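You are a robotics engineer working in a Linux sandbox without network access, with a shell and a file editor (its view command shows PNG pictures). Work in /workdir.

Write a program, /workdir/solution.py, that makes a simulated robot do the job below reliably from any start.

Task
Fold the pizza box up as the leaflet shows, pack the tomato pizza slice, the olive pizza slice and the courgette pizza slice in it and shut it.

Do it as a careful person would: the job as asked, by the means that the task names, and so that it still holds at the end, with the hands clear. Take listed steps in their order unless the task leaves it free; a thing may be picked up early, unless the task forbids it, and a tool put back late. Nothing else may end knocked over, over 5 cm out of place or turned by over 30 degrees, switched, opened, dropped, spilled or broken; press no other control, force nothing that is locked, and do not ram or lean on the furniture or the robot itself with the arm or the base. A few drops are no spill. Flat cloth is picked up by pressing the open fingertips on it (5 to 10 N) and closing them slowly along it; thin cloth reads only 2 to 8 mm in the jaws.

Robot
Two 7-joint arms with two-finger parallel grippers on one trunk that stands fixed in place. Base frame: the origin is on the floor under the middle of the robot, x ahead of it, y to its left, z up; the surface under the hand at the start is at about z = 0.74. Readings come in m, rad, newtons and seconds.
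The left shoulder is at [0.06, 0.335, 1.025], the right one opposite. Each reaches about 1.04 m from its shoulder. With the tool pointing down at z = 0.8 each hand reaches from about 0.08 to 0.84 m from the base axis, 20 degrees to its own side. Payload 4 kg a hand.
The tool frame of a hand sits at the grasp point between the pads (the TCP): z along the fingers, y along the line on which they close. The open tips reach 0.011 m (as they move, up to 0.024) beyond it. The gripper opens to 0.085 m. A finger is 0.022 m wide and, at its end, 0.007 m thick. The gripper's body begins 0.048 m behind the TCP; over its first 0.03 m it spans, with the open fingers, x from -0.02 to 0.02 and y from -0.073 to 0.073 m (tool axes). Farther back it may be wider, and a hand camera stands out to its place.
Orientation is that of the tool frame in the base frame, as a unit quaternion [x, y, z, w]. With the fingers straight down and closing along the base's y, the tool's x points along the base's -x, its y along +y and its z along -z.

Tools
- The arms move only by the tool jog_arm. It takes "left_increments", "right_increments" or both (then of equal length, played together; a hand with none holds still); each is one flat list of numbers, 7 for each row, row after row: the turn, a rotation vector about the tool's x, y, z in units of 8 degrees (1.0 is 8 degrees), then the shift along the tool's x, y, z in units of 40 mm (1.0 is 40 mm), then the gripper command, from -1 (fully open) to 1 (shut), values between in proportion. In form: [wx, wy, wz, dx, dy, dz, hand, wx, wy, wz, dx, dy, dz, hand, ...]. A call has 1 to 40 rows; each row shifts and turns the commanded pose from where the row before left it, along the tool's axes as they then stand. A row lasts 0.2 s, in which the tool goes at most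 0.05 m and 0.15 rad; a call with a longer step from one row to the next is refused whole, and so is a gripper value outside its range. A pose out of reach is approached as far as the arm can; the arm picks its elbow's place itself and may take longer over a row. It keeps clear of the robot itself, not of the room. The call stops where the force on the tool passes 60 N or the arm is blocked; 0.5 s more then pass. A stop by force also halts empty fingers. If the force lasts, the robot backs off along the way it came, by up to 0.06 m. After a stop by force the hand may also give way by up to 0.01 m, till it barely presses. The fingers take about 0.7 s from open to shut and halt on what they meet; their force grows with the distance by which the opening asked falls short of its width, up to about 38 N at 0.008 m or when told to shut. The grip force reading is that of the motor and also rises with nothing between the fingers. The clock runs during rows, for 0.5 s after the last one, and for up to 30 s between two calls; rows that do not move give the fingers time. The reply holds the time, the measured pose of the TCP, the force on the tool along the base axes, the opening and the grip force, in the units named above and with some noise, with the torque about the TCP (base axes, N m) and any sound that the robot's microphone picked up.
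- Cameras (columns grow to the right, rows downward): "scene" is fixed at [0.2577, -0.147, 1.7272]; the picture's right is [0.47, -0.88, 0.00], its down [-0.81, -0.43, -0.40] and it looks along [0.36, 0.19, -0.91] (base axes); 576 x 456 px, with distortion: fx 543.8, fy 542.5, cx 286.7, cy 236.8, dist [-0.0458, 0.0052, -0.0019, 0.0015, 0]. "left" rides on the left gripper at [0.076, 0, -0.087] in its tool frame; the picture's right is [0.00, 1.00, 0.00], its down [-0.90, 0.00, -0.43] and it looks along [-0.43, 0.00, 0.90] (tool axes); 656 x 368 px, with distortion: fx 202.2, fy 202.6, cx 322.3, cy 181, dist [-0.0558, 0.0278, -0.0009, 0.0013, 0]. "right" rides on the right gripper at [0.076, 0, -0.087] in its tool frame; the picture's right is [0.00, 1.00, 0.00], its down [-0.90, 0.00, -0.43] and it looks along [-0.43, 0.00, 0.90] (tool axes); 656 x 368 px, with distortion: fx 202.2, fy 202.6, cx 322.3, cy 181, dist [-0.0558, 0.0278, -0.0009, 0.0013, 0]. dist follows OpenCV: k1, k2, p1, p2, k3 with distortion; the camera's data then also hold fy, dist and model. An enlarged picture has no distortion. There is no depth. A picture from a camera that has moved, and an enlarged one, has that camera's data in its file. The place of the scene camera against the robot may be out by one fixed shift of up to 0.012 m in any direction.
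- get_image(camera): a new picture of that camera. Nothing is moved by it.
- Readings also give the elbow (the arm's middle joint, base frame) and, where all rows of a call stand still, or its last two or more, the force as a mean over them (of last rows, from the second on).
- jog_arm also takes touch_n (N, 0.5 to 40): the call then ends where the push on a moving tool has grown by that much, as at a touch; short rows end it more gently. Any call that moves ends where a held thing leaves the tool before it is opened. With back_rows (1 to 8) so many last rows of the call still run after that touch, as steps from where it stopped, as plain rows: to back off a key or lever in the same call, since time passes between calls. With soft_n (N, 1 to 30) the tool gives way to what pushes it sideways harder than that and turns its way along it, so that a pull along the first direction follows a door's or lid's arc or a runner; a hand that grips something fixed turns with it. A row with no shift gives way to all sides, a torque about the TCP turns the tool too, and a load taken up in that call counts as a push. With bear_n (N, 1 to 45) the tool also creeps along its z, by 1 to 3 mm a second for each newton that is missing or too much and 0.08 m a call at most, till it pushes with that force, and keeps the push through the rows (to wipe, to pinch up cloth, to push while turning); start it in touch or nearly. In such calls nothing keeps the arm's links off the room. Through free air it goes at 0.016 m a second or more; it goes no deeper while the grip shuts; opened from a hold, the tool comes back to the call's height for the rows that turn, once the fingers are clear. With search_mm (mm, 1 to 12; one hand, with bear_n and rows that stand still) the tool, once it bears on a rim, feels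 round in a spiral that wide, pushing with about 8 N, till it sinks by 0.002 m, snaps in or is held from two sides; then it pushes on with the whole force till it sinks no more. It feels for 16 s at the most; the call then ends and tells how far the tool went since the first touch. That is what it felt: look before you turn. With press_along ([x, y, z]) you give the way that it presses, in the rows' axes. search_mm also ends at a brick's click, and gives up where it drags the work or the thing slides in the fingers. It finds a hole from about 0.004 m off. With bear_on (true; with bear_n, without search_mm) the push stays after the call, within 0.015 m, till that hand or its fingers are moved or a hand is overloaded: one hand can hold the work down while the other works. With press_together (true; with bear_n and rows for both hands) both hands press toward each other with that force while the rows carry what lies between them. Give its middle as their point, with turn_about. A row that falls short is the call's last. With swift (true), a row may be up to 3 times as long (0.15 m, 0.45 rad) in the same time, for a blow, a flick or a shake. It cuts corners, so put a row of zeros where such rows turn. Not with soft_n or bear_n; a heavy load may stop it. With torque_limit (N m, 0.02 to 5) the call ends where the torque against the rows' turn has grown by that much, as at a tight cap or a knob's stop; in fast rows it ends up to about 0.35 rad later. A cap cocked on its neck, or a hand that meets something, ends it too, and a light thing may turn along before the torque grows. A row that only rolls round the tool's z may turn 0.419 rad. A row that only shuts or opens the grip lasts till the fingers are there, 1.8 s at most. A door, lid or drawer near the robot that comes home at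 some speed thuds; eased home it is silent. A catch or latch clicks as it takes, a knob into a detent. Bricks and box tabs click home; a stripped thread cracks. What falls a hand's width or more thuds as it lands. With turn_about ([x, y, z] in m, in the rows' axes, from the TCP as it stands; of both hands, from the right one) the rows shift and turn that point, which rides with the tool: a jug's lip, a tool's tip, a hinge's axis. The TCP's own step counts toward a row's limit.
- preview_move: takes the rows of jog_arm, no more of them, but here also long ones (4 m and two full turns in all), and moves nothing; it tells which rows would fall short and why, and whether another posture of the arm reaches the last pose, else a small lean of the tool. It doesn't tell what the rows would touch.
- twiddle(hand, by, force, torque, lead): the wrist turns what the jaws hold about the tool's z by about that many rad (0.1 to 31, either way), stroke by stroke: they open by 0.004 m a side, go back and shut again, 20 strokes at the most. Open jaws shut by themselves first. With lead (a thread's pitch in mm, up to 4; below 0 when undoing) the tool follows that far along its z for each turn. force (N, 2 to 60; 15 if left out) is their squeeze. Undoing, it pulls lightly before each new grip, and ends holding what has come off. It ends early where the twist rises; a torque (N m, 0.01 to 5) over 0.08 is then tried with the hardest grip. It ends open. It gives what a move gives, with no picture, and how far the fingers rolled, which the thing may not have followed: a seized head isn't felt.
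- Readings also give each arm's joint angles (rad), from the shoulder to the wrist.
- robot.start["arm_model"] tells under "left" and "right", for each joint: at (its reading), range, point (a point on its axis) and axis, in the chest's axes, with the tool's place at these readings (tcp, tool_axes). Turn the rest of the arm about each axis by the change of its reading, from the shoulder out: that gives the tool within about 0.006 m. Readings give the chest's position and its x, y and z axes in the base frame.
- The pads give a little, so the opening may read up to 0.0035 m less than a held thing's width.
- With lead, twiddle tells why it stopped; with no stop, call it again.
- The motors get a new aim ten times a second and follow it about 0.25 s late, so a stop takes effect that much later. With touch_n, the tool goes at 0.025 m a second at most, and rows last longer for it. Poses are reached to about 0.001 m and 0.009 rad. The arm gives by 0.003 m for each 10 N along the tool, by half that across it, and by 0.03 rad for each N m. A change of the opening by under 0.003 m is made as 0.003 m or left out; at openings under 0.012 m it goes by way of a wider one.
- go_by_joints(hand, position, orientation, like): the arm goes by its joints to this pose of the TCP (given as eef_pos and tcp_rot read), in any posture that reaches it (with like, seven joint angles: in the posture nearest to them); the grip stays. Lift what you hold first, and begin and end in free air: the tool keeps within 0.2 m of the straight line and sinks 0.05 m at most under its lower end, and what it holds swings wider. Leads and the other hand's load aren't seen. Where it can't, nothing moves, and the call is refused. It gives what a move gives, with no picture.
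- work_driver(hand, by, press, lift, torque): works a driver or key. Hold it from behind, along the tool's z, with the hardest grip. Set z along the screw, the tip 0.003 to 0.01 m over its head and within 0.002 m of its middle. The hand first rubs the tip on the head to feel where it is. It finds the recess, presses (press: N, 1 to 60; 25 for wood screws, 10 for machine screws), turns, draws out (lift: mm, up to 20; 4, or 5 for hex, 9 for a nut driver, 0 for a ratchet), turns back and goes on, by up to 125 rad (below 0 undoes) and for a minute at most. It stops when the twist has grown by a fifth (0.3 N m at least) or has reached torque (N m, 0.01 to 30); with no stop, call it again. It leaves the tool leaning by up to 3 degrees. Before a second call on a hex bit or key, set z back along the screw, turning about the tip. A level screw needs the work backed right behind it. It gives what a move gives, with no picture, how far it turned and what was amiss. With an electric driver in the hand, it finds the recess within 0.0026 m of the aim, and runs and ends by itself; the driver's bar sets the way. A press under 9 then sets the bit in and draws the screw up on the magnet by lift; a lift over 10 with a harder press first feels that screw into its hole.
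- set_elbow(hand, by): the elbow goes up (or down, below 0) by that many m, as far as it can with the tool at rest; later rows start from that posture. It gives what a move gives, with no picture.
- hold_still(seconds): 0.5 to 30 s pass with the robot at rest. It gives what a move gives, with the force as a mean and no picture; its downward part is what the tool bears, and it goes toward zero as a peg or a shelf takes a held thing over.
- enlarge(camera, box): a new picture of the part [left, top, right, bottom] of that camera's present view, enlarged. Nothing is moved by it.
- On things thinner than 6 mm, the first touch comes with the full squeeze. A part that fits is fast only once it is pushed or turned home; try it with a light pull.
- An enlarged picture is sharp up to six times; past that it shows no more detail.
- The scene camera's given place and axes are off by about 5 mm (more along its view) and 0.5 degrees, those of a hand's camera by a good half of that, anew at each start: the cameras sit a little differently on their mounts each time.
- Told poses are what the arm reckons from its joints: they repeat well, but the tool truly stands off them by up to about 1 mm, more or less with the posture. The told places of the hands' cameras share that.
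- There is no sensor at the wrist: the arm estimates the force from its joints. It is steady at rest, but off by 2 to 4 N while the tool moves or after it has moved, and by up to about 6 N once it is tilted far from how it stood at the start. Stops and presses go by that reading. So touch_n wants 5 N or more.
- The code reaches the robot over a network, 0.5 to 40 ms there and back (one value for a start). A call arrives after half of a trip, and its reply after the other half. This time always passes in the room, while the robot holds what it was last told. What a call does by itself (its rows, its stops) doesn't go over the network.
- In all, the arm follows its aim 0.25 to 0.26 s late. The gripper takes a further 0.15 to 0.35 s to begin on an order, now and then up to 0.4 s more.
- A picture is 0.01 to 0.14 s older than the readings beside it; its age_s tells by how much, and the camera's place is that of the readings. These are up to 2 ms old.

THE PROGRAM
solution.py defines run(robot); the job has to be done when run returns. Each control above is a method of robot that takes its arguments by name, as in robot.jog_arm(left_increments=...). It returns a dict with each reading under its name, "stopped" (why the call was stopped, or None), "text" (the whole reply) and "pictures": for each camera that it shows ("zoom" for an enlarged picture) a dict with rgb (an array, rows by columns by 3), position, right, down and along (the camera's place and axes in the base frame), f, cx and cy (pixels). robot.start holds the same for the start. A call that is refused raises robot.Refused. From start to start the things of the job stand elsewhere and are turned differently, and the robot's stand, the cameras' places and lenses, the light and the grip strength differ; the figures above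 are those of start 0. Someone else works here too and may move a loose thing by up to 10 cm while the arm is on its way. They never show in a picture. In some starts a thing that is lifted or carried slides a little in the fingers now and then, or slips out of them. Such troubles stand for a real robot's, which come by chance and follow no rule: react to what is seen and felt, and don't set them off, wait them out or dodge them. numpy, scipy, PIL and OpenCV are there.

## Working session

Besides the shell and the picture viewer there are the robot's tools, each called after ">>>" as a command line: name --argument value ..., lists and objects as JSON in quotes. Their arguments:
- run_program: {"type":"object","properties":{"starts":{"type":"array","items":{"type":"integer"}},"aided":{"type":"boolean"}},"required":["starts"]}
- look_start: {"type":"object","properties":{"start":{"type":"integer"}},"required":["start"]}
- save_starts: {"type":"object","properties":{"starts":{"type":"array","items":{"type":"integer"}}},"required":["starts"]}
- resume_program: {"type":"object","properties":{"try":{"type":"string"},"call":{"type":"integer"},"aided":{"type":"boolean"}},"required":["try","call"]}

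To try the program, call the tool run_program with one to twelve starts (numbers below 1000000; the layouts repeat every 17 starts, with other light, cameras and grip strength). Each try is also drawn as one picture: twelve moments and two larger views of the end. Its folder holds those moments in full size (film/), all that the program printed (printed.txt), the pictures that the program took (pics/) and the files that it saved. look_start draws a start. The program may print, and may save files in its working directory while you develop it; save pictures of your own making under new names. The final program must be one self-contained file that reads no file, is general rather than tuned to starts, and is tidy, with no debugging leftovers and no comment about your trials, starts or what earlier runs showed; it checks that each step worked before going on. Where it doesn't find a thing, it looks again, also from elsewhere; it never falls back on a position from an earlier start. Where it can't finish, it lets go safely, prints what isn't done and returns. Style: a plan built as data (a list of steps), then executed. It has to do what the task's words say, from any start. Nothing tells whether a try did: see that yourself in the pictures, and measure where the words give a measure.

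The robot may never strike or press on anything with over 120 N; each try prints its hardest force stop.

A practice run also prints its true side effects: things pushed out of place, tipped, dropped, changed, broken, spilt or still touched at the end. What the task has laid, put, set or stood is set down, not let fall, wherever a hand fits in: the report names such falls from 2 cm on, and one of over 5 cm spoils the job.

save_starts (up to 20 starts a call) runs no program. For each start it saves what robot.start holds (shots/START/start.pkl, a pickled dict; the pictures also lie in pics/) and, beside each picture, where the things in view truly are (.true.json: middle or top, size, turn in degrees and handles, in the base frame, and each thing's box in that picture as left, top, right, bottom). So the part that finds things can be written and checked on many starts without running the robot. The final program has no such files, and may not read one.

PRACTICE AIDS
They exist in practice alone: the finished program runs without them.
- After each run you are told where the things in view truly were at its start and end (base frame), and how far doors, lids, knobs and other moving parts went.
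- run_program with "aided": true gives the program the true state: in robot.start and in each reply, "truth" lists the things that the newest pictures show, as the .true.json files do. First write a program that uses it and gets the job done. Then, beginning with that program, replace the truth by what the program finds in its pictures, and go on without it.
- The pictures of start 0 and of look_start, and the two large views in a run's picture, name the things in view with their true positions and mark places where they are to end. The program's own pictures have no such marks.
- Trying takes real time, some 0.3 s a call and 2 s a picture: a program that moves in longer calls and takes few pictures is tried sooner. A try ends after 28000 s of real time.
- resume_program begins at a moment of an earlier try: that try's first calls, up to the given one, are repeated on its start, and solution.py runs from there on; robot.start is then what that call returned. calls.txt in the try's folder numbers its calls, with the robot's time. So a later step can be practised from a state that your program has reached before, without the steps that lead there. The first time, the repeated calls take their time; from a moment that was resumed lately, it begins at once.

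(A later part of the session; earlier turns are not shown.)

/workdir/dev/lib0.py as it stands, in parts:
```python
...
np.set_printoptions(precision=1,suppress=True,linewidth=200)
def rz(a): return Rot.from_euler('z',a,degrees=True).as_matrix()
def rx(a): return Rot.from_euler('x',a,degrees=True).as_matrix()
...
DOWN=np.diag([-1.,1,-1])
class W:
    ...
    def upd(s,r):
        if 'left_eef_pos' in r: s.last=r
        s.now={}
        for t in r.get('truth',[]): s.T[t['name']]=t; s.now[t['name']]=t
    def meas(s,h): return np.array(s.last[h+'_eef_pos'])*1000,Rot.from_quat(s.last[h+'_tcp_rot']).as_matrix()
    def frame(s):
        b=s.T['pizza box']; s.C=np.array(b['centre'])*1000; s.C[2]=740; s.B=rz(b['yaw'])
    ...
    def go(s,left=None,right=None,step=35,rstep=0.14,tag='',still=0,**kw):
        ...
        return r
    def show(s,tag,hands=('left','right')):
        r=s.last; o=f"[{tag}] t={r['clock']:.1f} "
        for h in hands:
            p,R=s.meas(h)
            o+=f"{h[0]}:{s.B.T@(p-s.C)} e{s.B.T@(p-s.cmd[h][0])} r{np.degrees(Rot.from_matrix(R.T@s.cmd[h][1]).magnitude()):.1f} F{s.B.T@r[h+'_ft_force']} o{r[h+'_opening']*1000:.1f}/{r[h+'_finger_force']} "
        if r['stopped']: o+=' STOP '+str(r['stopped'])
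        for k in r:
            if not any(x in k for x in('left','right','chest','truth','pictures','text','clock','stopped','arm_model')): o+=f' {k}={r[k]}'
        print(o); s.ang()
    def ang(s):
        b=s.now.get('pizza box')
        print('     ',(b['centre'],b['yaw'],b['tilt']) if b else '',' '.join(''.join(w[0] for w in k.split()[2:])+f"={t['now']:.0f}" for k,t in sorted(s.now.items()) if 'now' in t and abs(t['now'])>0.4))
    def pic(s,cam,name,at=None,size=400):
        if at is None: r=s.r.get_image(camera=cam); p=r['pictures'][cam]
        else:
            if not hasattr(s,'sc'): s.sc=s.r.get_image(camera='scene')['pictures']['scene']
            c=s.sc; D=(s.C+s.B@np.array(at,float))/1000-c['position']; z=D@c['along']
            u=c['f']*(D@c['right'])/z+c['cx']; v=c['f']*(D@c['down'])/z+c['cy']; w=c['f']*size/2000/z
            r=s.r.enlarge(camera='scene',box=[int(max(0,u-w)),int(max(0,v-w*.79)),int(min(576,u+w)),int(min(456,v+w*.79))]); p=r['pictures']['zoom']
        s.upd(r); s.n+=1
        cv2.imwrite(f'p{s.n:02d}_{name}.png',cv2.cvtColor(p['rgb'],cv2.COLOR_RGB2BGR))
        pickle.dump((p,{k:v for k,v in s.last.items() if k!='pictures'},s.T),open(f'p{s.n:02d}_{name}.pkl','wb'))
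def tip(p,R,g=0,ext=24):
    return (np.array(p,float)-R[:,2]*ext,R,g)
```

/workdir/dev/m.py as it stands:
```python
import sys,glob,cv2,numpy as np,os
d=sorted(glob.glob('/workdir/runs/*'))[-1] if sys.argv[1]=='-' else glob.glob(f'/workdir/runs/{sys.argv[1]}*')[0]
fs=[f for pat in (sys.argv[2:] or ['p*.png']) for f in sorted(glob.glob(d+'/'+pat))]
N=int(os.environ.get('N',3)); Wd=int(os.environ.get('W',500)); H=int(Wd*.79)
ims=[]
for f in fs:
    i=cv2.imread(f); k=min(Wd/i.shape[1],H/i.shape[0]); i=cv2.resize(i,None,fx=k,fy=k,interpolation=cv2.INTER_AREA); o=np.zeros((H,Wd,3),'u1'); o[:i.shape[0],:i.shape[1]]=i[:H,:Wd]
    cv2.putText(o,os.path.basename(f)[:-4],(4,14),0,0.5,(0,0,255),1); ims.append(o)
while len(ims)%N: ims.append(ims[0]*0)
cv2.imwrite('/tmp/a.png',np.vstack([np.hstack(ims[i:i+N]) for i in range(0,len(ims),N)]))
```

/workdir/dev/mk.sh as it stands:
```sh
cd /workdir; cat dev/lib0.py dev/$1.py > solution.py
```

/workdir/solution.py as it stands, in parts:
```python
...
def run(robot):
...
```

View /tmp/a.png

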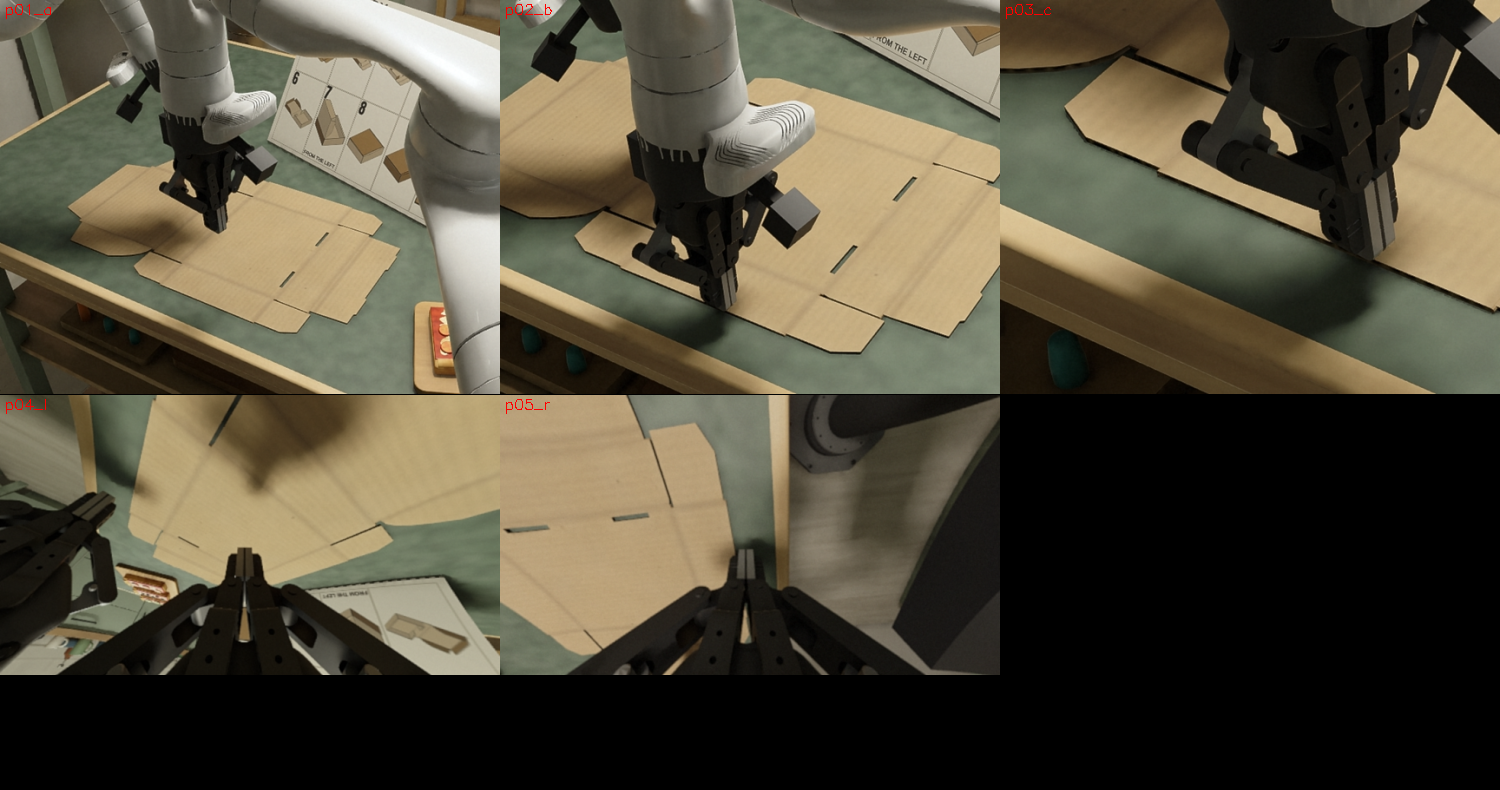

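```bash
cd /workdir
cat > dev/kin.py <<'E'
def rodr(a,t):
    K=np.array([[0,-a[2],a[1]],[a[2],0,-a[0]],[-a[1],a[0],0]])
    return np.eye(3)+np.sin(t)*K+(1-np.cos(t))*K@K
class Kin:
    def __init__(s,start,h):
        m=start['arm_model'][h]; A=np.array(start['chest axes']).T; c=np.array(start['chest position'])
        s.q0=np.array(m['at']); s.lo,s.hi=np.array(m['range']).T
        s.P=(np.array(m['point'])@A.T+c)*1000; s.A=np.array(m['axis'])@A.T; s.A/=np.linalg.norm(s.A,axis=1)[:,None]
        s.t=(A@m['tcp']+c)*1000; s.R=A@np.array(m['tool_axes']).T
    def fk(s,q):
        R=np.eye(3); t=np.zeros(3); P=np.zeros((7,3)); A=np.zeros((7,3))
        for i in range(7):
            P[i]=R@s.P[i]+t; A[i]=R@s.A[i]
            R=R@rodr(s.A[i],q[i]-s.q0[i]); t=P[i]-R@s.P[i]
        return R@s.t+t,R@s.R,P,A
    def ik(s,q,p,R,n=30):
        q=np.array(q,float)
        for _ in range(n):
            t,Q,P,A=s.fk(q)
            e=np.r_[(p-t)/1000,0.3*Rot.from_matrix(R@Q.T).as_rotvec()]
            if np.linalg.norm(e)<3e-4: return q
            J=np.vstack([np.cross(A,t-P).T/1000,0.3*A.T])
            d=J.T@np.linalg.solve(J@J.T+1e-4*np.eye(6),e)
            q+=d*min(1,0.5/np.abs(d).max())
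        return None
    def margin(s,q): return min((q-s.lo).min(),(s.hi-q).min())
    def postures(s,p,R,n=40):
        rng=np.random.default_rng(0); out=[]
        for _ in range(n):
            q=s.ik(rng.uniform([-1.5,.2,-2.5,.6,-2.5,-1.8,-3],[1.5,1.6,1,2,2.5,1.8,3]),p,R)
            if q is None: continue
            q=(q+np.pi)%(2*np.pi)-np.pi
            if s.margin(q)>0 and q[1]>0: out.append(q)
        return out
E
cat > /tmp/k.py <<'E'
exec(open('dev/lib0.py').read()); exec(open('dev/kin.py').read())
np.set_printoptions(precision=2)
st=pickle.load(open('shots/11/start.pkl','rb'))
L=Kin(st,'left');Rr=Kin(st,'right')
print(L.fk([-0.702, 1.789, -2.176, 1.719, 1.595, 1.778, 3.065])[0],[0.5664, 0.2891, 0.8455])
print(Rr.fk([0.513, 1.466, -1.616, 1.03, 1.504, 1.665, 2.99])[0],[0.4364, 0.1764, 0.8011])
for K,p,R in((L,[619,250,760],rx(-40)@rz(-90)@DOWN),(L,[619,250,760],rx(-40)@rz(90)@DOWN),(Rr,[430,226,764],rz(90)@DOWN),(Rr,[790,280,764],rz(90)@DOWN),(Rr,[790,280,764],rx(25)@rz(90)@DOWN)):
    print()
    for q in sorted(K.postures(np.array(p),R),key=lambda q:-K.margin(q))[:5]: print(q,round(K.margin(q),2),K.fk(q)[2][3])
for i in range(17):
    s=pickle.load(open(f'shots/{i}/start.pkl','rb')); print(s['left_joint angles'],s['right_joint angles'],s['chest position'],s['pictures']['scene']['position'])
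E
python3 /tmp/k.py
```

```text
[566.32 289.65 845.56] [0.5664, 0.2891, 0.8455]
[436.21 176.59 800.93] [0.4364, 0.1764, 0.8011]

[-0.33  1.07 -0.23  1.37 -0.6   0.97 -0.96] 1.08 [ 406.03  456.24 1228.26]
[-0.33  1.07 -0.22  1.37 -0.6   0.97 -0.95] 1.07 [ 406.23  454.96 1228.71]
[-0.33  1.07 -0.22  1.37 -0.61  0.97 -0.95] 1.07 [ 406.55  453.93 1228.8 ]
[-0.51  1.15 -0.59  1.36 -0.19  0.87 -1.23] 1.05 [ 390.33  523.43 1199.67]
[-0.24  1.05 -0.06  1.37 -0.75  1.03 -0.86] 1.01 [ 413.25  423.47 1233.45]

[-0.51  1.15 -0.59  1.36 -0.19  0.87  1.91] 1.05 [ 390.17  523.87 1199.49]
[-0.42  1.1  -0.39  1.36 -0.43  0.91  2.07] 0.98 [ 399.13  486.48 1218.69]
[-0.6   1.23 -0.8   1.35  0.08  0.86  1.71] 0.97 [ 381.34  559.25 1170.87]
[-0.39  1.09 -0.34  1.37 -0.49  0.93  2.11] 0.94 [ 401.36  476.57 1222.47]
[-0.66  1.31 -0.98  1.35  0.33  0.89  1.54] 0.89 [ 373.98  586.37 1138.26]

[ 1.18  1.17  0.56  0.88 -0.55  1.21 -2.3 ] 0.76 [ 214.64   26.64 1186.52]
[ 1.26  1.22  0.84  0.88 -0.82  1.3  -2.19] 0.74 [ 187.64   46.74 1162.84]
[ 1.28  1.24  0.89  0.88 -0.86  1.31 -2.18] 0.73 [ 183.67   49.84 1157.9 ]
[ 1.28  1.24  0.9   0.88  2.27 -1.32  0.97] 0.72 [ 182.97   50.4  1156.94]
[ 1.28  1.24  0.91  0.89 -0.88  1.32 -2.17] 0.72 [ 181.83   51.18 1155.75]


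[0.079, 0.506, -0.475, 1.321, 0.229, 1.368, 2.594] [-0.471, 0.569, -0.988, 1.511, 0.483, 1.321, 2.578] [-0.0001, 0.0001, 1.0249] [ 0.26 -0.15  1.73]
[-0.421, 0.579, -0.778, 1.412, 0.41, 1.316, 2.759] [-0.559, 0.438, 0.155, 1.494, -0.07, 1.215, -2.417] [-0.0001, 0.0001, 1.0246] [ 0.21 -0.03  1.91]
[0.222, 0.623, -0.497, 1.152, 0.284, 1.431, 2.463] [0.745, 0.529, 1.433, 1.676, -0.532, 1.41, -2.382] [0.0, -0.0002, 1.0247] [0.18 0.62 1.36]
[-0.494, 0.707, -1.285, 1.56, 0.684, 1.395, 2.292] [-0.166, 0.307, -0.791, 1.489, 0.218, 1.435, 2.512] [0.0002, -0.0002, 1.0247] [0.16 0.15 2.13]
[-0.009, 0.578, -0.723, 1.253, 0.375, 1.442, 2.464] [-0.426, 0.585, -1.094, 1.513, 0.525, 1.363, 2.433] [-0.0, -0.0, 1.025] [0.27 0.73 1.47]
[-0.215, 0.485, -0.808, 1.354, 0.347, 1.445, 2.564] [-0.578, 0.597, -1.0, 1.496, 0.51, 1.326, 2.674] [0.0, 0.0, 1.0247] [ 0.12 -0.05  2.05]
[-0.08, 0.569, -0.723, 1.405, 0.377, 1.309, 2.478] [-0.538, 0.559, -1.251, 1.408, 0.529, 1.541, 2.463] [-0.0001, 0.0001, 1.0244] [ 0.24 -0.18  2.05]
[-0.253, 0.45, -0.798, 1.367, 0.318, 1.456, 2.611] [-0.159, 0.578, -0.808, 1.449, 0.422, 1.295, 2.459] [0.0002, 0.0, 1.0247] [0.2  0.73 1.56]
[-0.133, 0.445, -0.623, 1.414, 0.26, 1.367, 2.644] [-0.405, 0.553, -1.108, 1.388, 0.492, 1.492, 2.463] [0.0, 0.0002, 1.0248] [ 0.27 -0.14  1.76]
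[-0.15, 0.229, -0.651, 1.553, 0.14, 1.405, 2.63] [-0.469, 0.595, -1.072, 1.391, 0.518, 1.452, 2.555] [-0.0001, -0.0001, 1.0248] [0.1  0.06 2.11]
[0.103, 0.595, -0.611, 1.21, 0.33, 1.435, 2.466] [0.478, 0.757, 1.155, 1.37, -0.689, 1.443, -2.491] [0.0001, -0.0, 1.0248] [0.06 0.67 1.38]
[-0.569, 0.695, -1.077, 1.459, 0.614, 1.353, 2.601] [-0.363, 0.6, -1.002, 1.566, 0.524, 1.264, 2.423] [0.0001, 0.0001, 1.0247] [-0.06 -0.26  1.42]
[-0.01, 0.52, -0.606, 1.337, 0.293, 1.372, 2.552] [-0.26, 0.26, -0.812, 1.539, 0.19, 1.424, 2.578] [-0.0, 0.0002, 1.0247] [ 0.41 -0.11  1.79]
[-0.49, 0.639, -1.257, 1.484, 0.607, 1.456, 2.367] [-0.22, 0.56, -0.892, 1.401, 0.435, 1.382, 2.466] [0.0001, 0.0001, 1.0247] [ 0.21 -0.11  1.75]
[-0.281, 0.539, -0.845, 1.552, 0.421, 1.239, 2.508] [-0.024, 0.571, -0.703, 1.299, 0.354, 1.396, 2.484] [-0.0001, 0.0001, 1.0247] [0.29 0.01 1.72]
[-0.232, 0.473, -0.803, 1.377, 0.337, 1.431, 2.581] [-0.532, 0.592, -1.274, 1.44, 0.564, 1.517, 2.423] [0.0001, 0.0, 1.0249] [ 0.25 -0.34  1.65]
[-0.187, 0.496, -0.716, 1.496, 0.332, 1.274, 2.574] [-0.461, 0.777, -1.133, 1.354, 0.696, 1.433, 2.498] [-0.0002, 0.0, 1.0249] [ 0.43 -0.63  1.9 ]
```

```bash
cd /workdir; cat >> dev/lib0.py <<'E'
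def joints(w,h,pose,pick=None):
    K=Kin(w.r.start,h) if 'arm_model' in w.r.start else None
    p=w.C+w.B@pose[0]; R=w.B@pose[1]; sg=1 if h=='left' else -1
    def sc(q):
        P=K.fk(q)[2]; d=P[5]-P[1]; n=np.cross([0,0,1],d); n/=np.linalg.norm(n)
        return min(K.margin(q),0.6)+0.15*min(3.05-abs(q[6]),2)+0.15*min(3.05-abs(q[4]),1.5)+min(0,sg*(P[3]-P[1])@n)/200+min(0,P[3][2]-1050)/200
    q=max(K.postures(p,R,60),key=sc)
    r=w.r.go_by_joints(hand=h,position=list(p/1000),orientation=list(Rot.from_matrix(R).as_quat()),like=list(q)); w.upd(r); w.cmd[h]=(p,R)
    w.show('joints',[h]); print(q,r[h+'_joint angles'])
def ext(g): return 11+np.sqrt(57.5**2-(g/2-5.7)**2)-44
E
cat > dev/mk.sh <<'E'
cd /workdir; cat dev/lib0.py dev/kin.py dev/$1.py > solution.py
E
cat > dev/e2.py <<'E'
def run(robot):
    w=W(robot); w.frame()
    RH=rz(-10)@rx(45)@DOWN
    RP=DOWN
    w.go(left=[tip([-165,10,200],RP)],right=[tip([-60,-350,200],DOWN)],tag='L above')
    joints(w,'right',tip([0,-40,100],RH))
    w.go(left=[tip([-165,10,10],RP)],right=[tip([0,-40,20],RH)],tag='low')
    w.pic('scene','a',[0,0,100],700)
    for z in (3,2,1,0,-1,-2,1):
        w.go(left=[tip([-165,10,z],RP)],tag=f'z{z}',still=2)
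    for z in (10,8,6,4):
        w.go(right=[tip([0,-40,z],RH)],tag=f'z{z}',still=2)
    for x in (145,144,143,142,141):
        w.go(left=[tip([-x-11,10,0.7],RP)],tag=f'x{x}',still=2,step=3)
    w.pic('scene','c',[-140,0,30],180)
    L=49.5
    def P(a): a=np.radians(a); return tip([-91.5-11-L*np.cos(a),10,0.7+L*np.sin(a)],RP)
    for a in (5,10,20,30,40,50):
        w.go(left=[P(a-5),P(a)],tag=f'a{a}',still=2)
        if a==30: w.pic('scene','c',[-140,0,30],180)
    for x,back in ((15,30),(0,30),(-10,25),(-20,20),(-30,20),(-38,20)):
        z=35 if x>-25 else 28
        w.go(left=[tip([-93-11-x,10,z],RP)],tag=f'push{x}',still=2,step=6)
        w.go(left=[tip([-93-11-back-10,10,z],RP)],tag=f'back',step=10)
    for i in range(3):
        w.upd(robot.hold_still(seconds=5*(i+1))); w.show('wait')
    w.pic('scene','b',[-50,0,50],400)
    w.pic('left','l');w.pic('right','r')
E
sh dev/mk.sh e2
```

```text
(no output)
```

>>> run_program --starts '[11]' --aided true

```text
start 11: the program ran to its end; ended at 94 s after 47 calls; force stops 0; side effects: pizza box is still touched; picture: runs/004_start11/film.png
truly, at the start (base frame, m): pizza box middle [0.589, 0.226, 0.741], turned 0.0 degrees; tomato pizza slice middle [0.524, -0.095, 0.762], turned -154.0 degrees; pizza box inside top [0.589, 0.227, 0.743], turned 0.0 degrees; olive pizza slice middle [0.555, -0.167, 0.762], turned -160.0 degrees; courgette pizza slice middle [0.585, -0.239, 0.762], turned -160.0 degrees; pizza board middle [0.555, -0.167, 0.746], turned -157.0 degrees; pizza box back wall middle [0.589, 0.333, 0.741], turned to -0.0 degrees (shut 90.0, open 0.0); pizza box left back ear middle [0.472, 0.332, 0.741], turned to 0.0 degrees (shut 90.0, open 0.0); pizza box left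 side middle [0.472, 0.225, 0.741], turned to 0.0 degrees (shut 90.0, open 0.0); pizza box lid middle [0.588, 0.435, 0.741], turned to 0.0 degrees (shut 90.0, open 0.0); pizza box left lid wing middle [0.482, 0.438, 0.741], turned to 0.0 degrees (shut 90.0, open 0.0); pizza box right back ear middle [0.706, 0.333, 0.741], turned to 0.0 degrees (shut 90.0, open 0.0); pizza box right side middle [0.706, 0.226, 0.741], turned to 0.0 degrees (shut 90.0, open 0.0); pizza box right lid wing middle [0.695, 0.439, 0.741], turned to 0.0 degrees (shut 90.0, open 0.0); pizza box front wall middle [0.59, 0.118, 0.741], turned to -0.0 degrees (shut 90.0, open 0.0); pizza box left front ear middle [0.473, 0.118, 0.741], turned to -0.0 degrees (shut 90.0, open 0.0)
truly, at the end (base frame, m): pizza box middle [0.591, 0.225, 0.741], turned 0.0 degrees; tomato pizza slice middle [0.524, -0.095, 0.762], turned -154.0 degrees; pizza box inside top [0.591, 0.227, 0.743], turned 0.0 degrees; olive pizza slice middle [0.555, -0.167, 0.762], turned -160.0 degrees; courgette pizza slice middle [0.585, -0.239, 0.762], turned -160.0 degrees; pizza box left side middle [0.474, 0.225, 0.742], turned to 1.3 degrees (shut 90.0, open 0.0); pizza box front wall middle [0.591, 0.118, 0.741], turned to 0.0 degrees (shut 90.0, open 0.0); pizza box wall top middle [0.591, 0.089, 0.742], turned to -0.0 degrees (shut 90.0, open 0.0); pizza box left back ear middle [0.474, 0.332, 0.742], turned to 0.0 degrees (shut 90.0, open 0.0); pizza box inner wall middle [0.591, 0.061, 0.741], turned to 0.0 degrees (shut 90.0, open 0.0); pizza box left front ear middle [0.474, 0.118, 0.742], turned to 0.0 degrees (shut 90.0, open 0.0); pizza box right side middle [0.708, 0.225, 0.741], turned to -0.0 degrees (shut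 90.0, open 0.0); pizza box back wall middle [0.591, 0.333, 0.741], turned to -0.0 degrees (shut 90.0, open 0.0); pizza box right back ear middle [0.708, 0.332, 0.741], turned to -0.0 degrees (shut 90.0, open 0.0); pizza box left lid wing middle [0.484, 0.438, 0.742], turned to 0.0 degrees (shut 90.0, open 0.0); pizza box lid middle [0.591, 0.435, 0.741], turned to 0.0 degrees (shut 90.0, open 0.0)
truly, parts that move: pizza box back wall turns from 90 (shut) to 0 (open) degrees: -0 at the start, -0 to -0 on the way, -0 at the end; pizza box left back ear turns from 90 (shut) to 0 (open) degrees: 0 at the start, 0 to 0 on the way, 0 at the end; pizza box left side turns from 90 (shut) to 0 (open) degrees: 0 at the start, 0 to 1.3 on the way, 1.3 at the end; pizza box lid turns from 90 (shut) to 0 (open) degrees: 0 at the start, 0 to 0 on the way, 0 at the end; pizza box left lid wing turns from 90 (shut) to 0 (open) degrees: 0 at the start, 0 to 0 on the way, 0 at the end; pizza box right back ear turns from 90 (shut) to 0 (open) degrees: 0 at the start, 0 to 0 on the way, -0 at the end; pizza box right side turns from 90 (shut) to 0 (open) degrees: 0 at the start, 0 to 0 on the way, -0 at the end; pizza box right lid wing turns from 90 (shut) to 0 (open) degrees: 0 at the start, 0 to 0 on the way, 0 at the end
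0, 0) ls=1
[a40] t=36.1 l:[-140.1    9.7   55.8] e[ 0.3 -0.3 -0.7] r0.1 F[ 1.  -0.7 -0.6] o0.0/16.9 
      ([0.591, 0.225, 0.741], 0.0, 0) ls=1
[a50] t=37.5 l:[-133.8    9.3   62.1] e[ 0.5 -0.7 -0.5] r0.1 F[ 0.3 -1.1 -0.9] o0.0/16.5 
      ([0.591, 0.225, 0.741], 0.0, 0) ls=1
[push15] t=39.0 l:[-119.     9.9   58.6] e[-0.  -0.1 -0.4] r0.1 F[-0.6 -0.7 -0.5] o0.0/16.9 
      ([0.591, 0.225, 0.741], 0.0, 0) ls=1
[back] t=40.1 l:[-143.6   10.2   58.7] e[ 0.4  0.2 -0.3] r0.3 F[ 1.2 -0.1  0.7] o0.0/16.6 
      ([0.591, 0.225, 0.741], 0.0, 0) ls=1
[push0] t=42.4 l:[-103.4    9.9   58.6] e[ 0.6 -0.1 -0.4] r0.1 F[-0.1  0.7 -0.2] o0.0/17.2 
      ([0.591, 0.225, 0.741], 0.0, 0) ls=1
[back] t=43.7 l:[-143.8   10.2   58.9] e[ 0.2  0.2 -0.1] r0.3 F[ 0.5 -1.1 -0.4] o0.0/16.4 
      ([0.591, 0.225, 0.741], 0.0, 0) ls=1
[push-10] t=46.4 l:[-93.4   9.3  58.6] e[ 0.6 -0.7 -0.4] r0.1 F[0.2 0.5 0.7] o0.0/16.6 
      ([0.591, 0.225, 0.741], 0.0, 0) ls=1
[back] t=47.9 l:[-138.5    9.    58.9] e[ 0.5 -1.  -0.1] r0.2 F[ 0.1  0.2 -0.1] o0.0/17.3 
      ([0.591, 0.225, 0.741], 0.0, 0) ls=1
[push-20] t=50.8 l:[-83.4   9.1  58.3] e[ 0.6 -0.9 -0.7] r0.1 F[-0.3  0.7  0.2] o0.0/16.1 
      ([0.591, 0.225, 0.741], 0.0, 0) ls=1
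[back] t=52.3 l:[-133.4    9.6   58.6] e[ 0.6 -0.4 -0.4] r0.2 F[ 0.9 -0.4 -0.3] o0.0/16.3 
      ([0.591, 0.225, 0.741], 0.0, 0) ls=1
[push-30] t=55.4 l:[-73.    9.4  51.6] e[ 1.  -0.6 -0.4] r0.1 F[0.2 0.9 0. ] o0.0/16.4 
      ([0.591, 0.225, 0.741], 0.0, 0) ls=1
[back] t=57.1 l:[-132.9   10.2   52.1] e[1.1 0.2 0.1] r0.3 F[ 0.2 -0.9  1.1] o0.0/16.8 
      ([0.591, 0.225, 0.741], 0.0, 0) ls=1
[push-38] t=60.4 l:[-64.2   9.7  51.9] e[ 1.8 -0.3 -0.1] r0.2 F[ 0.2 -0.7 -0.4] o0.0/17.0 
      ([0.591, 0.225, 0.741], 0.0, 0) ls=1
[back] t=62.3 l:[-132.     9.9   52.3] e[ 2.  -0.1  0.3] r0.3 F[ 0.7 -1.5 -1. ] o0.0/16.8 
      ([0.591, 0.225, 0.741], 0.0, 0) ls=1
[wait] t=67.8 l:[-132.     9.7   52.1] e[ 2.  -0.3  0.1] r0.1 F[ 0.7 -1.5 -1. ] o0.0/16.1 r:[ -2.3 -57.   23.1] e[ 0.6 -0.3  2.1] r0.4 F[-0.7  3.2  4.1] o0.0/16.7 
      ([0.591, 0.225, 0.741], 0.0, 0) ls=1
[wait] t=78.3 l:[-132.     9.7   52.1] e[ 2.  -0.3  0.1] r0.1 F[ 0.9 -1.5 -1.1] o0.0/16.6 r:[ -2.3 -57.   23.1] e[ 0.6 -0.3  2.1] r0.4 F[-0.8  3.2  4. ] o0.0/16.5 
      ([0.591, 0.225, 0.741], 0.0, 0) ls=1
[wait] t=93.8 l:[-132.     9.7   52. ] e[ 2.  -0.3 -0. ] r0.1 F[ 0.8 -1.4 -1.3] o0.0/16.9 r:[ -2.4 -56.9  23.1] e[ 0.5 -0.2  2.1] r0.4 F[-0.8  3.1  4.1] o0.0/16.5 
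      ([0.591, 0.225, 0.741], 0.0, 0) ls=1
```

```bash
cd /workdir; paste - - < <(grep -v '^\[[ -]' $(ls -d runs/*|tail -1)/printed.txt) | cut -c1-200|head -32; python3 dev/m.py -
```

```text
[L above] t=1.6 l:[-165.5    9.4  224.3] e[-0.5 -0.6  0.3] r0.3 F[ 0.8 -0.3  0.1] o0.0/16.4 r:[ -60.  -349.5  223.9] e[ 0.   0.5 -0.1] r0.3 F[-0.5  1.3 -0.4] o0.0/16.9 	      ([0.589, 0.226, 0.741], 0
[joints] t=9.5 r:[ -2.8 -57.  116.7] e[ 0.1 -0.3 -0.3] r0.3 F[-0.9  2.1 -1. ] o0.0/16.9 	      ([0.589, 0.226, 0.741], 0.0, 0) 
[low] t=11.3 l:[-165.6    9.3   33.1] e[-0.6 -0.7 -0.9] r0.1 F[ 0.3 -0.1  0.2] o0.0/16.4 r:[ -2.5 -56.6  36.6] e[ 0.4  0.1 -0.4] r0.3 F[ 0.1  3.  -2.2] o0.0/16.6 	      ([0.589, 0.226, 0.741], 0.0, 0)
[z3] t=12.5 l:[-164.4    9.6   26.9] e[ 0.6 -0.4 -0.1] r0.1 F[0.6 0.  0.6] o0.0/16.3 	      ([0.589, 0.226, 0.741], 0.0, 0) 
[z2] t=13.6 l:[-164.7    9.7   25.8] e[ 0.3 -0.3 -0.2] r0.1 F[-0.1 -0.6  1.1] o0.0/16.9 	      ([0.589, 0.226, 0.741], 0.0, 0) 
[z1] t=14.7 l:[-164.6    9.6   25. ] e[ 0.4 -0.4  0. ] r0.1 F[0.5 0.1 1.2] o0.0/15.8 	      ([0.589, 0.226, 0.741], 0.0, 0) 
[z0] t=15.8 l:[-164.7    9.7   24. ] e[ 0.3 -0.3  0. ] r0.1 F[0.6 1.  1.2] o0.0/16.7 	      ([0.589, 0.226, 0.741], 0.0, 0) 
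[z-1] t=16.9 l:[-164.7    9.7   24. ] e[ 0.3 -0.3  1. ] r0.1 F[0.3 1.3 3.7] o0.0/15.9 	      ([0.589, 0.226, 0.741], 0.0, 0) 
[z-2] t=18.0 l:[-164.7    9.7   24. ] e[ 0.3 -0.3  2. ] r0.1 F[-0.2  1.5  6.1] o0.0/16.9 	      ([0.589, 0.226, 0.741], 0.0, 0) 
[z1] t=19.1 l:[-164.8    9.5   24.9] e[ 0.2 -0.5 -0.1] r0.1 F[ 1.4 -0.1  0.8] o0.0/16.6 	      ([0.589, 0.226, 0.741], 0.0, 0) 
[z10] t=20.2 r:[ -3.3 -56.9  26.5] e[-0.4 -0.2 -0.5] r0.3 F[ 0.8  2.  -1.2] o0.0/17.0 	      ([0.589, 0.226, 0.741], 0.0, 0) 
[z8] t=21.3 r:[ -3.3 -56.9  25.1] e[-0.4 -0.2  0.1] r0.3 F[-0.4  2.9 -1. ] o0.0/17.0 	      ([0.589, 0.226, 0.741], 0.0, 0) 
[z6] t=22.4 r:[ -3.2 -56.9  23.1] e[-0.3 -0.2  0.1] r0.3 F[-0.5  3.5 -0.4] o0.0/17.4 	      ([0.589, 0.226, 0.742], 0.0, 0) 
[z4] t=23.5 r:[ -3.1 -56.8  23.1] e[-0.2 -0.1  2.1] r0.4 F[-1.4  2.8  2.2] o0.0/16.8 	      ([0.589, 0.226, 0.741], 0.0, 0) 
[x145] t=25.2 l:[-156.2    9.9   24.4] e[-0.2 -0.1 -0.3] r0.1 F[ 0.9 -0.8 -0.4] o0.0/16.1 	      ([0.589, 0.226, 0.741], 0.0, 0) 
[x144] t=26.3 l:[-155.     9.6   24.5] e[ 0.  -0.4 -0.2] r0.1 F[0.5 0.2 0.5] o0.0/16.5 	      ([0.589, 0.226, 0.741], 0.0, 0) 
[x143] t=27.4 l:[-154.    10.    24.6] e[ 0.   0.  -0.1] r0.1 F[ 0.  -0.6 -0.3] o0.0/16.6 	      ([0.589, 0.226, 0.741], 0.0, 0) 
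[x142] t=28.5 l:[-153.3    9.6   24.5] e[-0.3 -0.4 -0.2] r0.3 F[-1.2 -0.3  0.9] o0.0/11.1 	      ([0.59, 0.226, 0.742], 0.0, 0) 
[x141] t=29.6 l:[-152.2    9.5   24.5] e[-0.2 -0.5 -0.2] r0.3 F[-2.4  0.8  1.1] o0.0/11.4 	      ([0.591, 0.225, 0.741], 0.0, 0) 
[a5] t=30.9 l:[-151.4    9.4   28.9] e[ 0.4 -0.6 -0.1] r0.2 F[ 0.8 -0.4  0. ] o0.0/16.7 	      ([0.591, 0.225, 0.742], 0.0, 0) ls=1
[a10] t=32.2 l:[-151.     9.7   33. ] e[ 0.2 -0.3 -0.3] r0.2 F[-1.  -0.1  0.5] o0.0/16.2 	      ([0.591, 0.225, 0.741], 0.0, 0) ls=1
[a20] t=33.5 l:[-148.6    9.3   41.4] e[ 0.4 -0.7 -0.2] r0.2 F[ 0.2 -0.4  0. ] o0.0/16.4 	      ([0.591, 0.225, 0.741], 0.0, 0) ls=1
[a30] t=34.8 l:[-145.6    9.8   48.8] e[-0.2 -0.2 -0.7] r0.2 F[ 0.7  0.9 -0.6] o0.0/16.7 	      ([0.591, 0.225, 0.741], 0.0, 0) ls=1
[a40] t=36.1 l:[-140.1    9.7   55.8] e[ 0.3 -0.3 -0.7] r0.1 F[ 1.  -0.7 -0.6] o0.0/16.9 	      ([0.591, 0.225, 0.741], 0.0, 0) ls=1
[a50] t=37.5 l:[-133.8    9.3   62.1] e[ 0.5 -0.7 -0.5] r0.1 F[ 0.3 -1.1 -0.9] o0.0/16.5 	      ([0.591, 0.225, 0.741], 0.0, 0) ls=1
[push15] t=39.0 l:[-119.     9.9   58.6] e[-0.  -0.1 -0.4] r0.1 F[-0.6 -0.7 -0.5] o0.0/16.9 	      ([0.591, 0.225, 0.741], 0.0, 0) ls=1
[back] t=40.1 l:[-143.6   10.2   58.7] e[ 0.4  0.2 -0.3] r0.3 F[ 1.2 -0.1  0.7] o0.0/16.6 	      ([0.591, 0.225, 0.741], 0.0, 0) ls=1
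[push0] t=42.4 l:[-103.4    9.9   58.6] e[ 0.6 -0.1 -0.4] r0.1 F[-0.1  0.7 -0.2] o0.0/17.2 	      ([0.591, 0.225, 0.741], 0.0, 0) ls=1
[back] t=43.7 l:[-143.8   10.2   58.9] e[ 0.2  0.2 -0.1] r0.3 F[ 0.5 -1.1 -0.4] o0.0/16.4 	      ([0.591, 0.225, 0.741], 0.0, 0) ls=1
[push-10] t=46.4 l:[-93.4   9.3  58.6] e[ 0.6 -0.7 -0.4] r0.1 F[0.2 0.5 0.7] o0.0/16.6 	      ([0.591, 0.225, 0.741], 0.0, 0) ls=1
[back] t=47.9 l:[-138.5    9.    58.9] e[ 0.5 -1.  -0.1] r0.2 F[ 0.1  0.2 -0.1] o0.0/17.3 	      ([0.591, 0.225, 0.741], 0.0, 0) ls=1
[push-20] t=50.8 l:[-83.4   9.1  58.3] e[ 0.6 -0.9 -0.7] r0.1 F[-0.3  0.7  0.2] o0.0/16.1 	      ([0.591, 0.225, 0.741], 0.0, 0) ls=1
```

View /tmp/a.png

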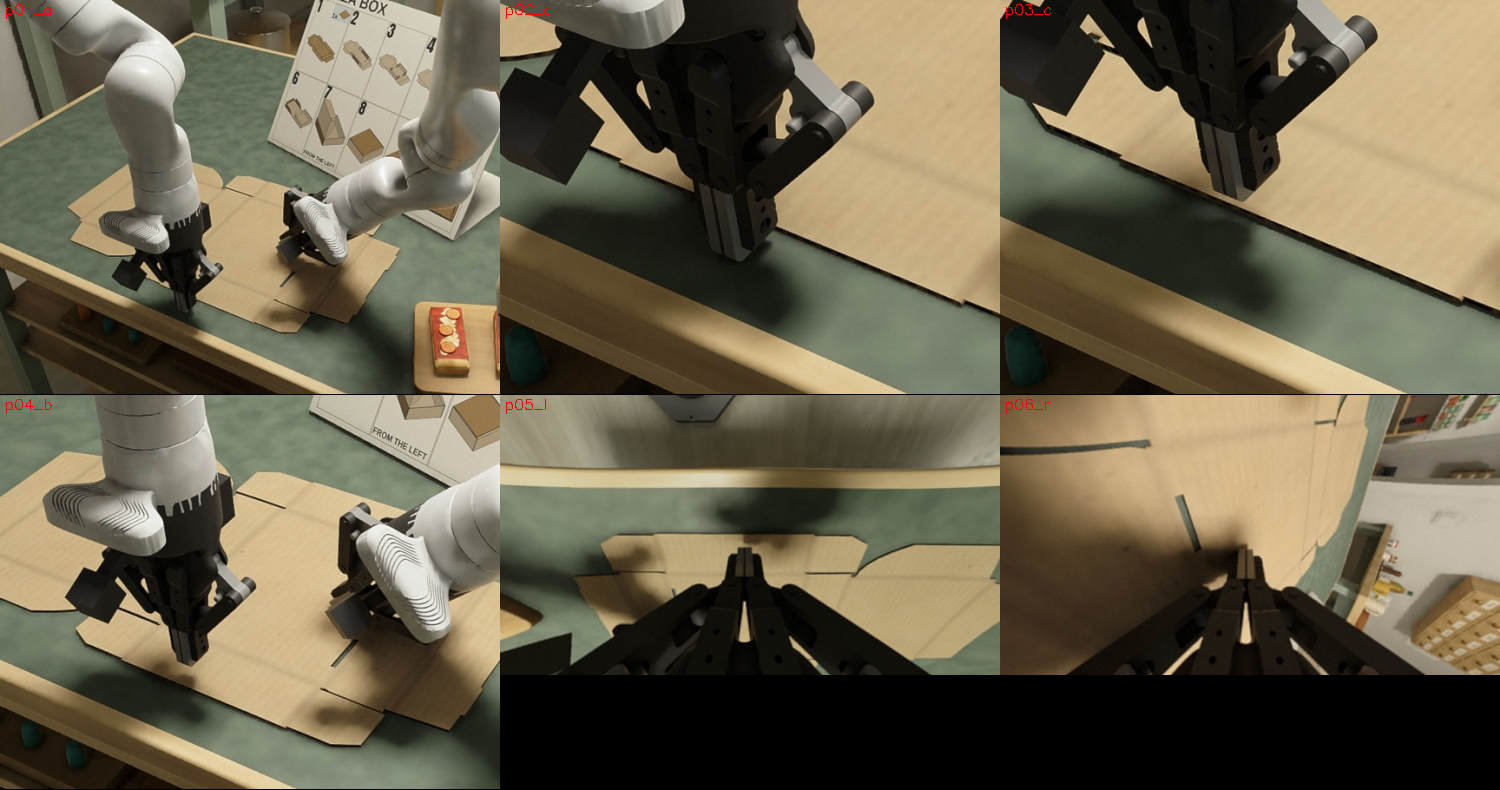

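```bash
cd /workdir; python3 - <<'E'
s=open('dev/lib0.py').read()
a=s.index("    def show("); b=s.index("    def pic(")
s=s[:a]+'''    def show(s,tag,hands=('left','right')):
        r=s.last; o=f"{tag} "
        f=lambda v:','.join(f'{x:.1f}' for x in v)
        for h in hands:
            p,R=s.meas(h); e=s.B.T@(p-s.cmd[h][0]); ra=np.degrees(Rot.from_matrix(R.T@s.cmd[h][1]).magnitude())
            o+=f"{h[0]}: e{f(e)}"+(f" r{ra:.1f}" if ra>.7 else '')+f" F{f(s.B.T@r[h+'_ft_force'])} "+(f"o{r[h+'_opening']*1000:.1f}/{r[h+'_finger_force']} " if .001<r[h+'_opening']<.084 else '')
        if r['stopped']: o+=' STOP '+str(r['stopped'])
        for k in r:
            if not any(x in k for x in('left','right','chest','truth','pictures','text','clock','stopped','arm_model')): o+=f' {k}={r[k]}'
        print(o,s.ang())
    def ang(s):
        b=s.now.get('pizza box'); d={''.join(w[0] for w in k.split()[2:]):round(t['now']) for k,t in sorted(s.now.items()) if 'now' in t}
        if b: d['box']=f"{b['centre'][0]*1000:.0f},{b['centre'][1]*1000:.0f},{b['yaw']},{b['tilt']}"
        if not hasattr(s,'old'): s.old={}
        o=' '.join(f'{k}={v}' for k,v in d.items() if s.old.get(k,0)!=v); s.old.update(d); return '| '+o
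'''+s[b:]
s=s.replace("def rz(a)","_p=print\ndef print(*a): _p(*a,file=open('log.txt','a'))\ndef rz(a)",1)
s=s.replace("; print(q,r[h+'_joint angles'])","")
open('dev/lib0.py','w').write(s)
E
cat > dev/lg.sh <<'E'
cd /workdir; d=$(ls -d runs/*|tail -1); cat $d/log.txt | cut -c1-260 | tail -${1:-100}; wc -l < $d/calls.txt
E
cat > dev/e2.py <<'E'
def run(robot):
    w=W(robot); w.frame()
    RH=rz(-10)@rx(45)@DOWN
    RP=DOWN
    w.go(left=[tip([-165,10,200],RP)],right=[tip([-60,-350,200],DOWN)],tag='L above')
    joints(w,'right',tip([0,-20,100],RH))
    w.go(left=[tip([-160,-10,10],RP)],right=[tip([0,-20,20],RH)],tag='low')
    w.go(right=[tip([0,-20,-2],RH)],left=[tip([-160,-10,0.5],RP)],tag='hold',still=2,step=4)
    for x in (143,141,139):
        w.go(left=[tip([-x-11,-10,0.5],RP)],tag=f'x{x}',still=2,step=3)
    def P(a): L=47.5+min(a,20)/10; a=np.radians(a); return tip([-91.5-11-L*np.cos(a),-10,0.5+L*np.sin(a)],RP)
    for a in (5,10,20,30,40,50):
        w.go(left=[P(a-5),P(a)],tag=f'a{a}',still=2)
        if a==30: w.pic('scene','c',[-140,0,30],180)
    for x,back in ((15,30),(0,30),(-10,25),(-20,20),(-30,20),(-38,20)):
        z=35 if x>-25 else 28
        w.go(left=[tip([-93-11-x,-10,z],RP)],tag=f'push{x}',still=2,step=6)
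        w.go(left=[tip([-93-11-back-10,-10,z],RP)],tag=f'back',step=10)
    for i in range(3):
        w.upd(robot.hold_still(seconds=5*(i+1))); w.show('wait')
    w.pic('scene','b',[-50,0,50],400)
    w.pic('left','l')
E
sh dev/mk.sh e2
```

```text
(no output)
```

>>> run_program --starts '[11]' --aided true

```text
start 11: the program ran to its end; ended at 81 s after 32 calls; force stops 0; side effects: pizza box is still touched; picture: runs/005_start11/film.png
truly, at the start (base frame, m): pizza box middle [0.589, 0.226, 0.741], turned 0.0 degrees; tomato pizza slice middle [0.524, -0.095, 0.762], turned -154.0 degrees; pizza box inside top [0.589, 0.227, 0.743], turned 0.0 degrees; olive pizza slice middle [0.555, -0.167, 0.762], turned -160.0 degrees; courgette pizza slice middle [0.585, -0.239, 0.762], turned -160.0 degrees; pizza board middle [0.555, -0.167, 0.746], turned -157.0 degrees; pizza box back wall middle [0.589, 0.333, 0.741], turned to -0.0 degrees (shut 90.0, open 0.0); pizza box left back ear middle [0.472, 0.332, 0.741], turned to 0.0 degrees (shut 90.0, open 0.0); pizza box left side middle [0.472, 0.225, 0.741], turned to 0.0 degrees (shut 90.0, open 0.0); pizza box lid middle [0.588, 0.435, 0.741], turned to 0.0 degrees (shut 90.0, open 0.0); pizza box left lid wing middle [0.482, 0.438, 0.741], turned to 0.0 degrees (shut 90.0, open 0.0); pizza box right back ear middle [0.706, 0.333, 0.741], turned to 0.0 degrees (shut 90.0, open 0.0); pizza box right side middle [0.706, 0.226, 0.741], turned to 0.0 degrees (shut 90.0, open 0.0); pizza box right lid wing middle [0.695, 0.439, 0.741], turned to 0.0 degrees (shut 90.0, open 0.0); pizza box front wall middle [0.59, 0.118, 0.741], turned to -0.0 degrees (shut 90.0, open 0.0); pizza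 box left front ear middle [0.473, 0.118, 0.741], turned to -0.0 degrees (shut 90.0, open 0.0)
truly, at the end (base frame, m): pizza box middle [0.591, 0.227, 0.741], turned 0.0 degrees; tomato pizza slice middle [0.524, -0.095, 0.762], turned -154.0 degrees; pizza box inside top [0.591, 0.228, 0.743], turned 0.0 degrees; olive pizza slice middle [0.555, -0.167, 0.762], turned -160.0 degrees; courgette pizza slice middle [0.585, -0.239, 0.762], turned -160.0 degrees; pizza box left side middle [0.474, 0.226, 0.742], turned to 1.3 degrees (shut 90.0, open 0.0); pizza box front wall middle [0.591, 0.119, 0.742], turned to 0.0 degrees (shut 90.0, open 0.0); pizza box wall top middle [0.592, 0.09, 0.742], turned to -0.0 degrees (shut 90.0, open 0.0); pizza box left front ear middle [0.474, 0.119, 0.742], turned to 0.0 degrees (shut 90.0, open 0.0); pizza box right side middle [0.708, 0.227, 0.742], turned to 0.0 degrees (shut 90.0, open 0.0); pizza box left back ear middle [0.474, 0.333, 0.742], turned to 0.0 degrees (shut 90.0, open 0.0); pizza box inner wall middle [0.592, 0.062, 0.742], turned to -0.0 degrees (shut 90.0, open 0.0); pizza box right front ear middle [0.708, 0.119, 0.742], turned to 0.0 degrees (shut 90.0, open 0.0); pizza box back wall middle [0.591, 0.334, 0.741], turned to 0.0 degrees (shut 90.0, open 0.0); pizza box right back ear middle [0.708, 0.334, 0.742], turned to 0.0 degrees (shut 90.0, open 0.0); pizza box left lid wing middle [0.484, 0.439, 0.742], turned to 0.0 degrees (shut 90.0, open 0.0)
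truly, parts that move: pizza box back wall turns from 90 (shut) to 0 (open) degrees: -0 at the start, -0 to -0 on the way, 0 at the end; pizza box left back ear turns from 90 (shut) to 0 (open) degrees: 0 at the start, 0 to 0 on the way, 0 at the end; pizza box left side turns from 90 (shut) to 0 (open) degrees: 0 at the start, 0 to 1.6 on the way, 1.3 at the end; pizza box lid turns from 90 (shut) to 0 (open) degrees: 0 at the start, 0 to 0 on the way, 0 at the end; pizza box left lid wing turns from 90 (shut) to 0 (open) degrees: 0 at the start, 0 to 0 on the way, 0 at the end; pizza box right back ear turns from 90 (shut) to 0 (open) degrees: 0 at the start, 0 to 0 on the way, 0 at the end; pizza box right side turns from 90 (shut) to 0 (open) degrees: 0 at the start, 0 to 0 on the way, 0 at the end; pizza box right lid wing turns from 90 (shut) to 0 (open) degrees: 0 at the start, 0 to 0 on the way, 0 at the end
```

```bash
cd /workdir; sh dev/lg.sh; python3 dev/m.py -
```

```text
L above l: e-0.5,-0.6,0.3 F0.8,-0.3,0.1 r: e0.0,0.5,-0.1 F-0.5,1.3,-0.4  | box=589,226,0.0,0
joints r: e-0.2,-0.3,-0.3 F-0.7,2.4,-0.3  | 
low l: e-0.7,-0.6,-0.5 F1.0,-0.5,0.0 r: e-0.1,-0.1,0.1 F-1.3,2.6,-0.6  | 
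hold l: e-0.0,-0.5,-0.1 F0.5,-0.6,0.8 r: e0.5,0.7,8.0 F-2.7,-0.6,10.6  | box=590,226,0.0,0
x143 l: e-0.5,-0.2,0.0 F-0.2,-0.6,0.2  | 
x141 l: e-0.5,-0.3,0.1 F-1.8,-1.4,0.6  | 
x139 l: e-1.7,0.1,-0.5 F-3.1,-1.5,0.7  | box=591,226,0.0,0
a5 l: e-1.1,-0.1,-0.4 F-2.8,-0.8,-0.5  | ls=2
a10 l: e-0.1,-0.6,-0.6 F0.6,-0.4,-0.2  | ls=1
a20 l: e0.0,-0.1,-0.1 F0.2,-1.0,0.0  | 
a30 l: e0.2,-0.5,-0.3 F-0.1,0.0,-0.1  | 
a40 l: e0.4,0.0,-0.2 F0.5,-1.2,0.3  | 
a50 l: e-0.3,-0.7,-0.5 F0.6,0.3,0.5  | 
push15 l: e-0.0,-0.5,-0.1 F0.5,0.2,0.1  | box=591,227,0.0,0
back l: e-0.4,0.1,-0.1 F0.5,-0.3,0.1  | 
push0 l: e-0.6,0.3,-0.1 F0.1,-0.8,0.1  | 
back l: e-0.5,-0.2,-0.4 F1.5,-0.3,-0.3  | 
push-10 l: e-0.4,0.0,0.0 F-0.1,-1.1,-0.2  | 
back l: e0.2,-0.2,0.4 F1.7,0.5,0.4  | 
push-20 l: e0.1,-0.7,-0.2 F0.4,-0.3,-0.3  | 
back l: e0.1,0.1,-0.1 F0.2,-1.1,0.5  | 
push-30 l: e0.3,-0.7,-0.0 F0.4,0.5,0.5  | 
back l: e0.8,0.1,-0.3 F0.6,-1.4,0.6  | 
push-38 l: e1.0,-0.2,0.3 F-0.5,-0.3,-0.2  | 
back l: e0.9,-0.2,0.5 F0.7,-0.2,0.1  | 
wait l: e1.2,-0.3,0.4 F0.9,-0.3,0.0 r: e1.8,1.1,7.9 F-1.0,0.3,9.9  | 
wait l: e1.2,-0.3,0.4 F0.9,-0.2,-0.1 r: e1.8,1.1,7.9 F-1.1,0.5,9.9  | 
wait l: e1.2,-0.3,0.4 F0.9,-0.1,-0.1 r: e1.8,1.2,7.9 F-1.0,0.4,9.8  | 
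32
```

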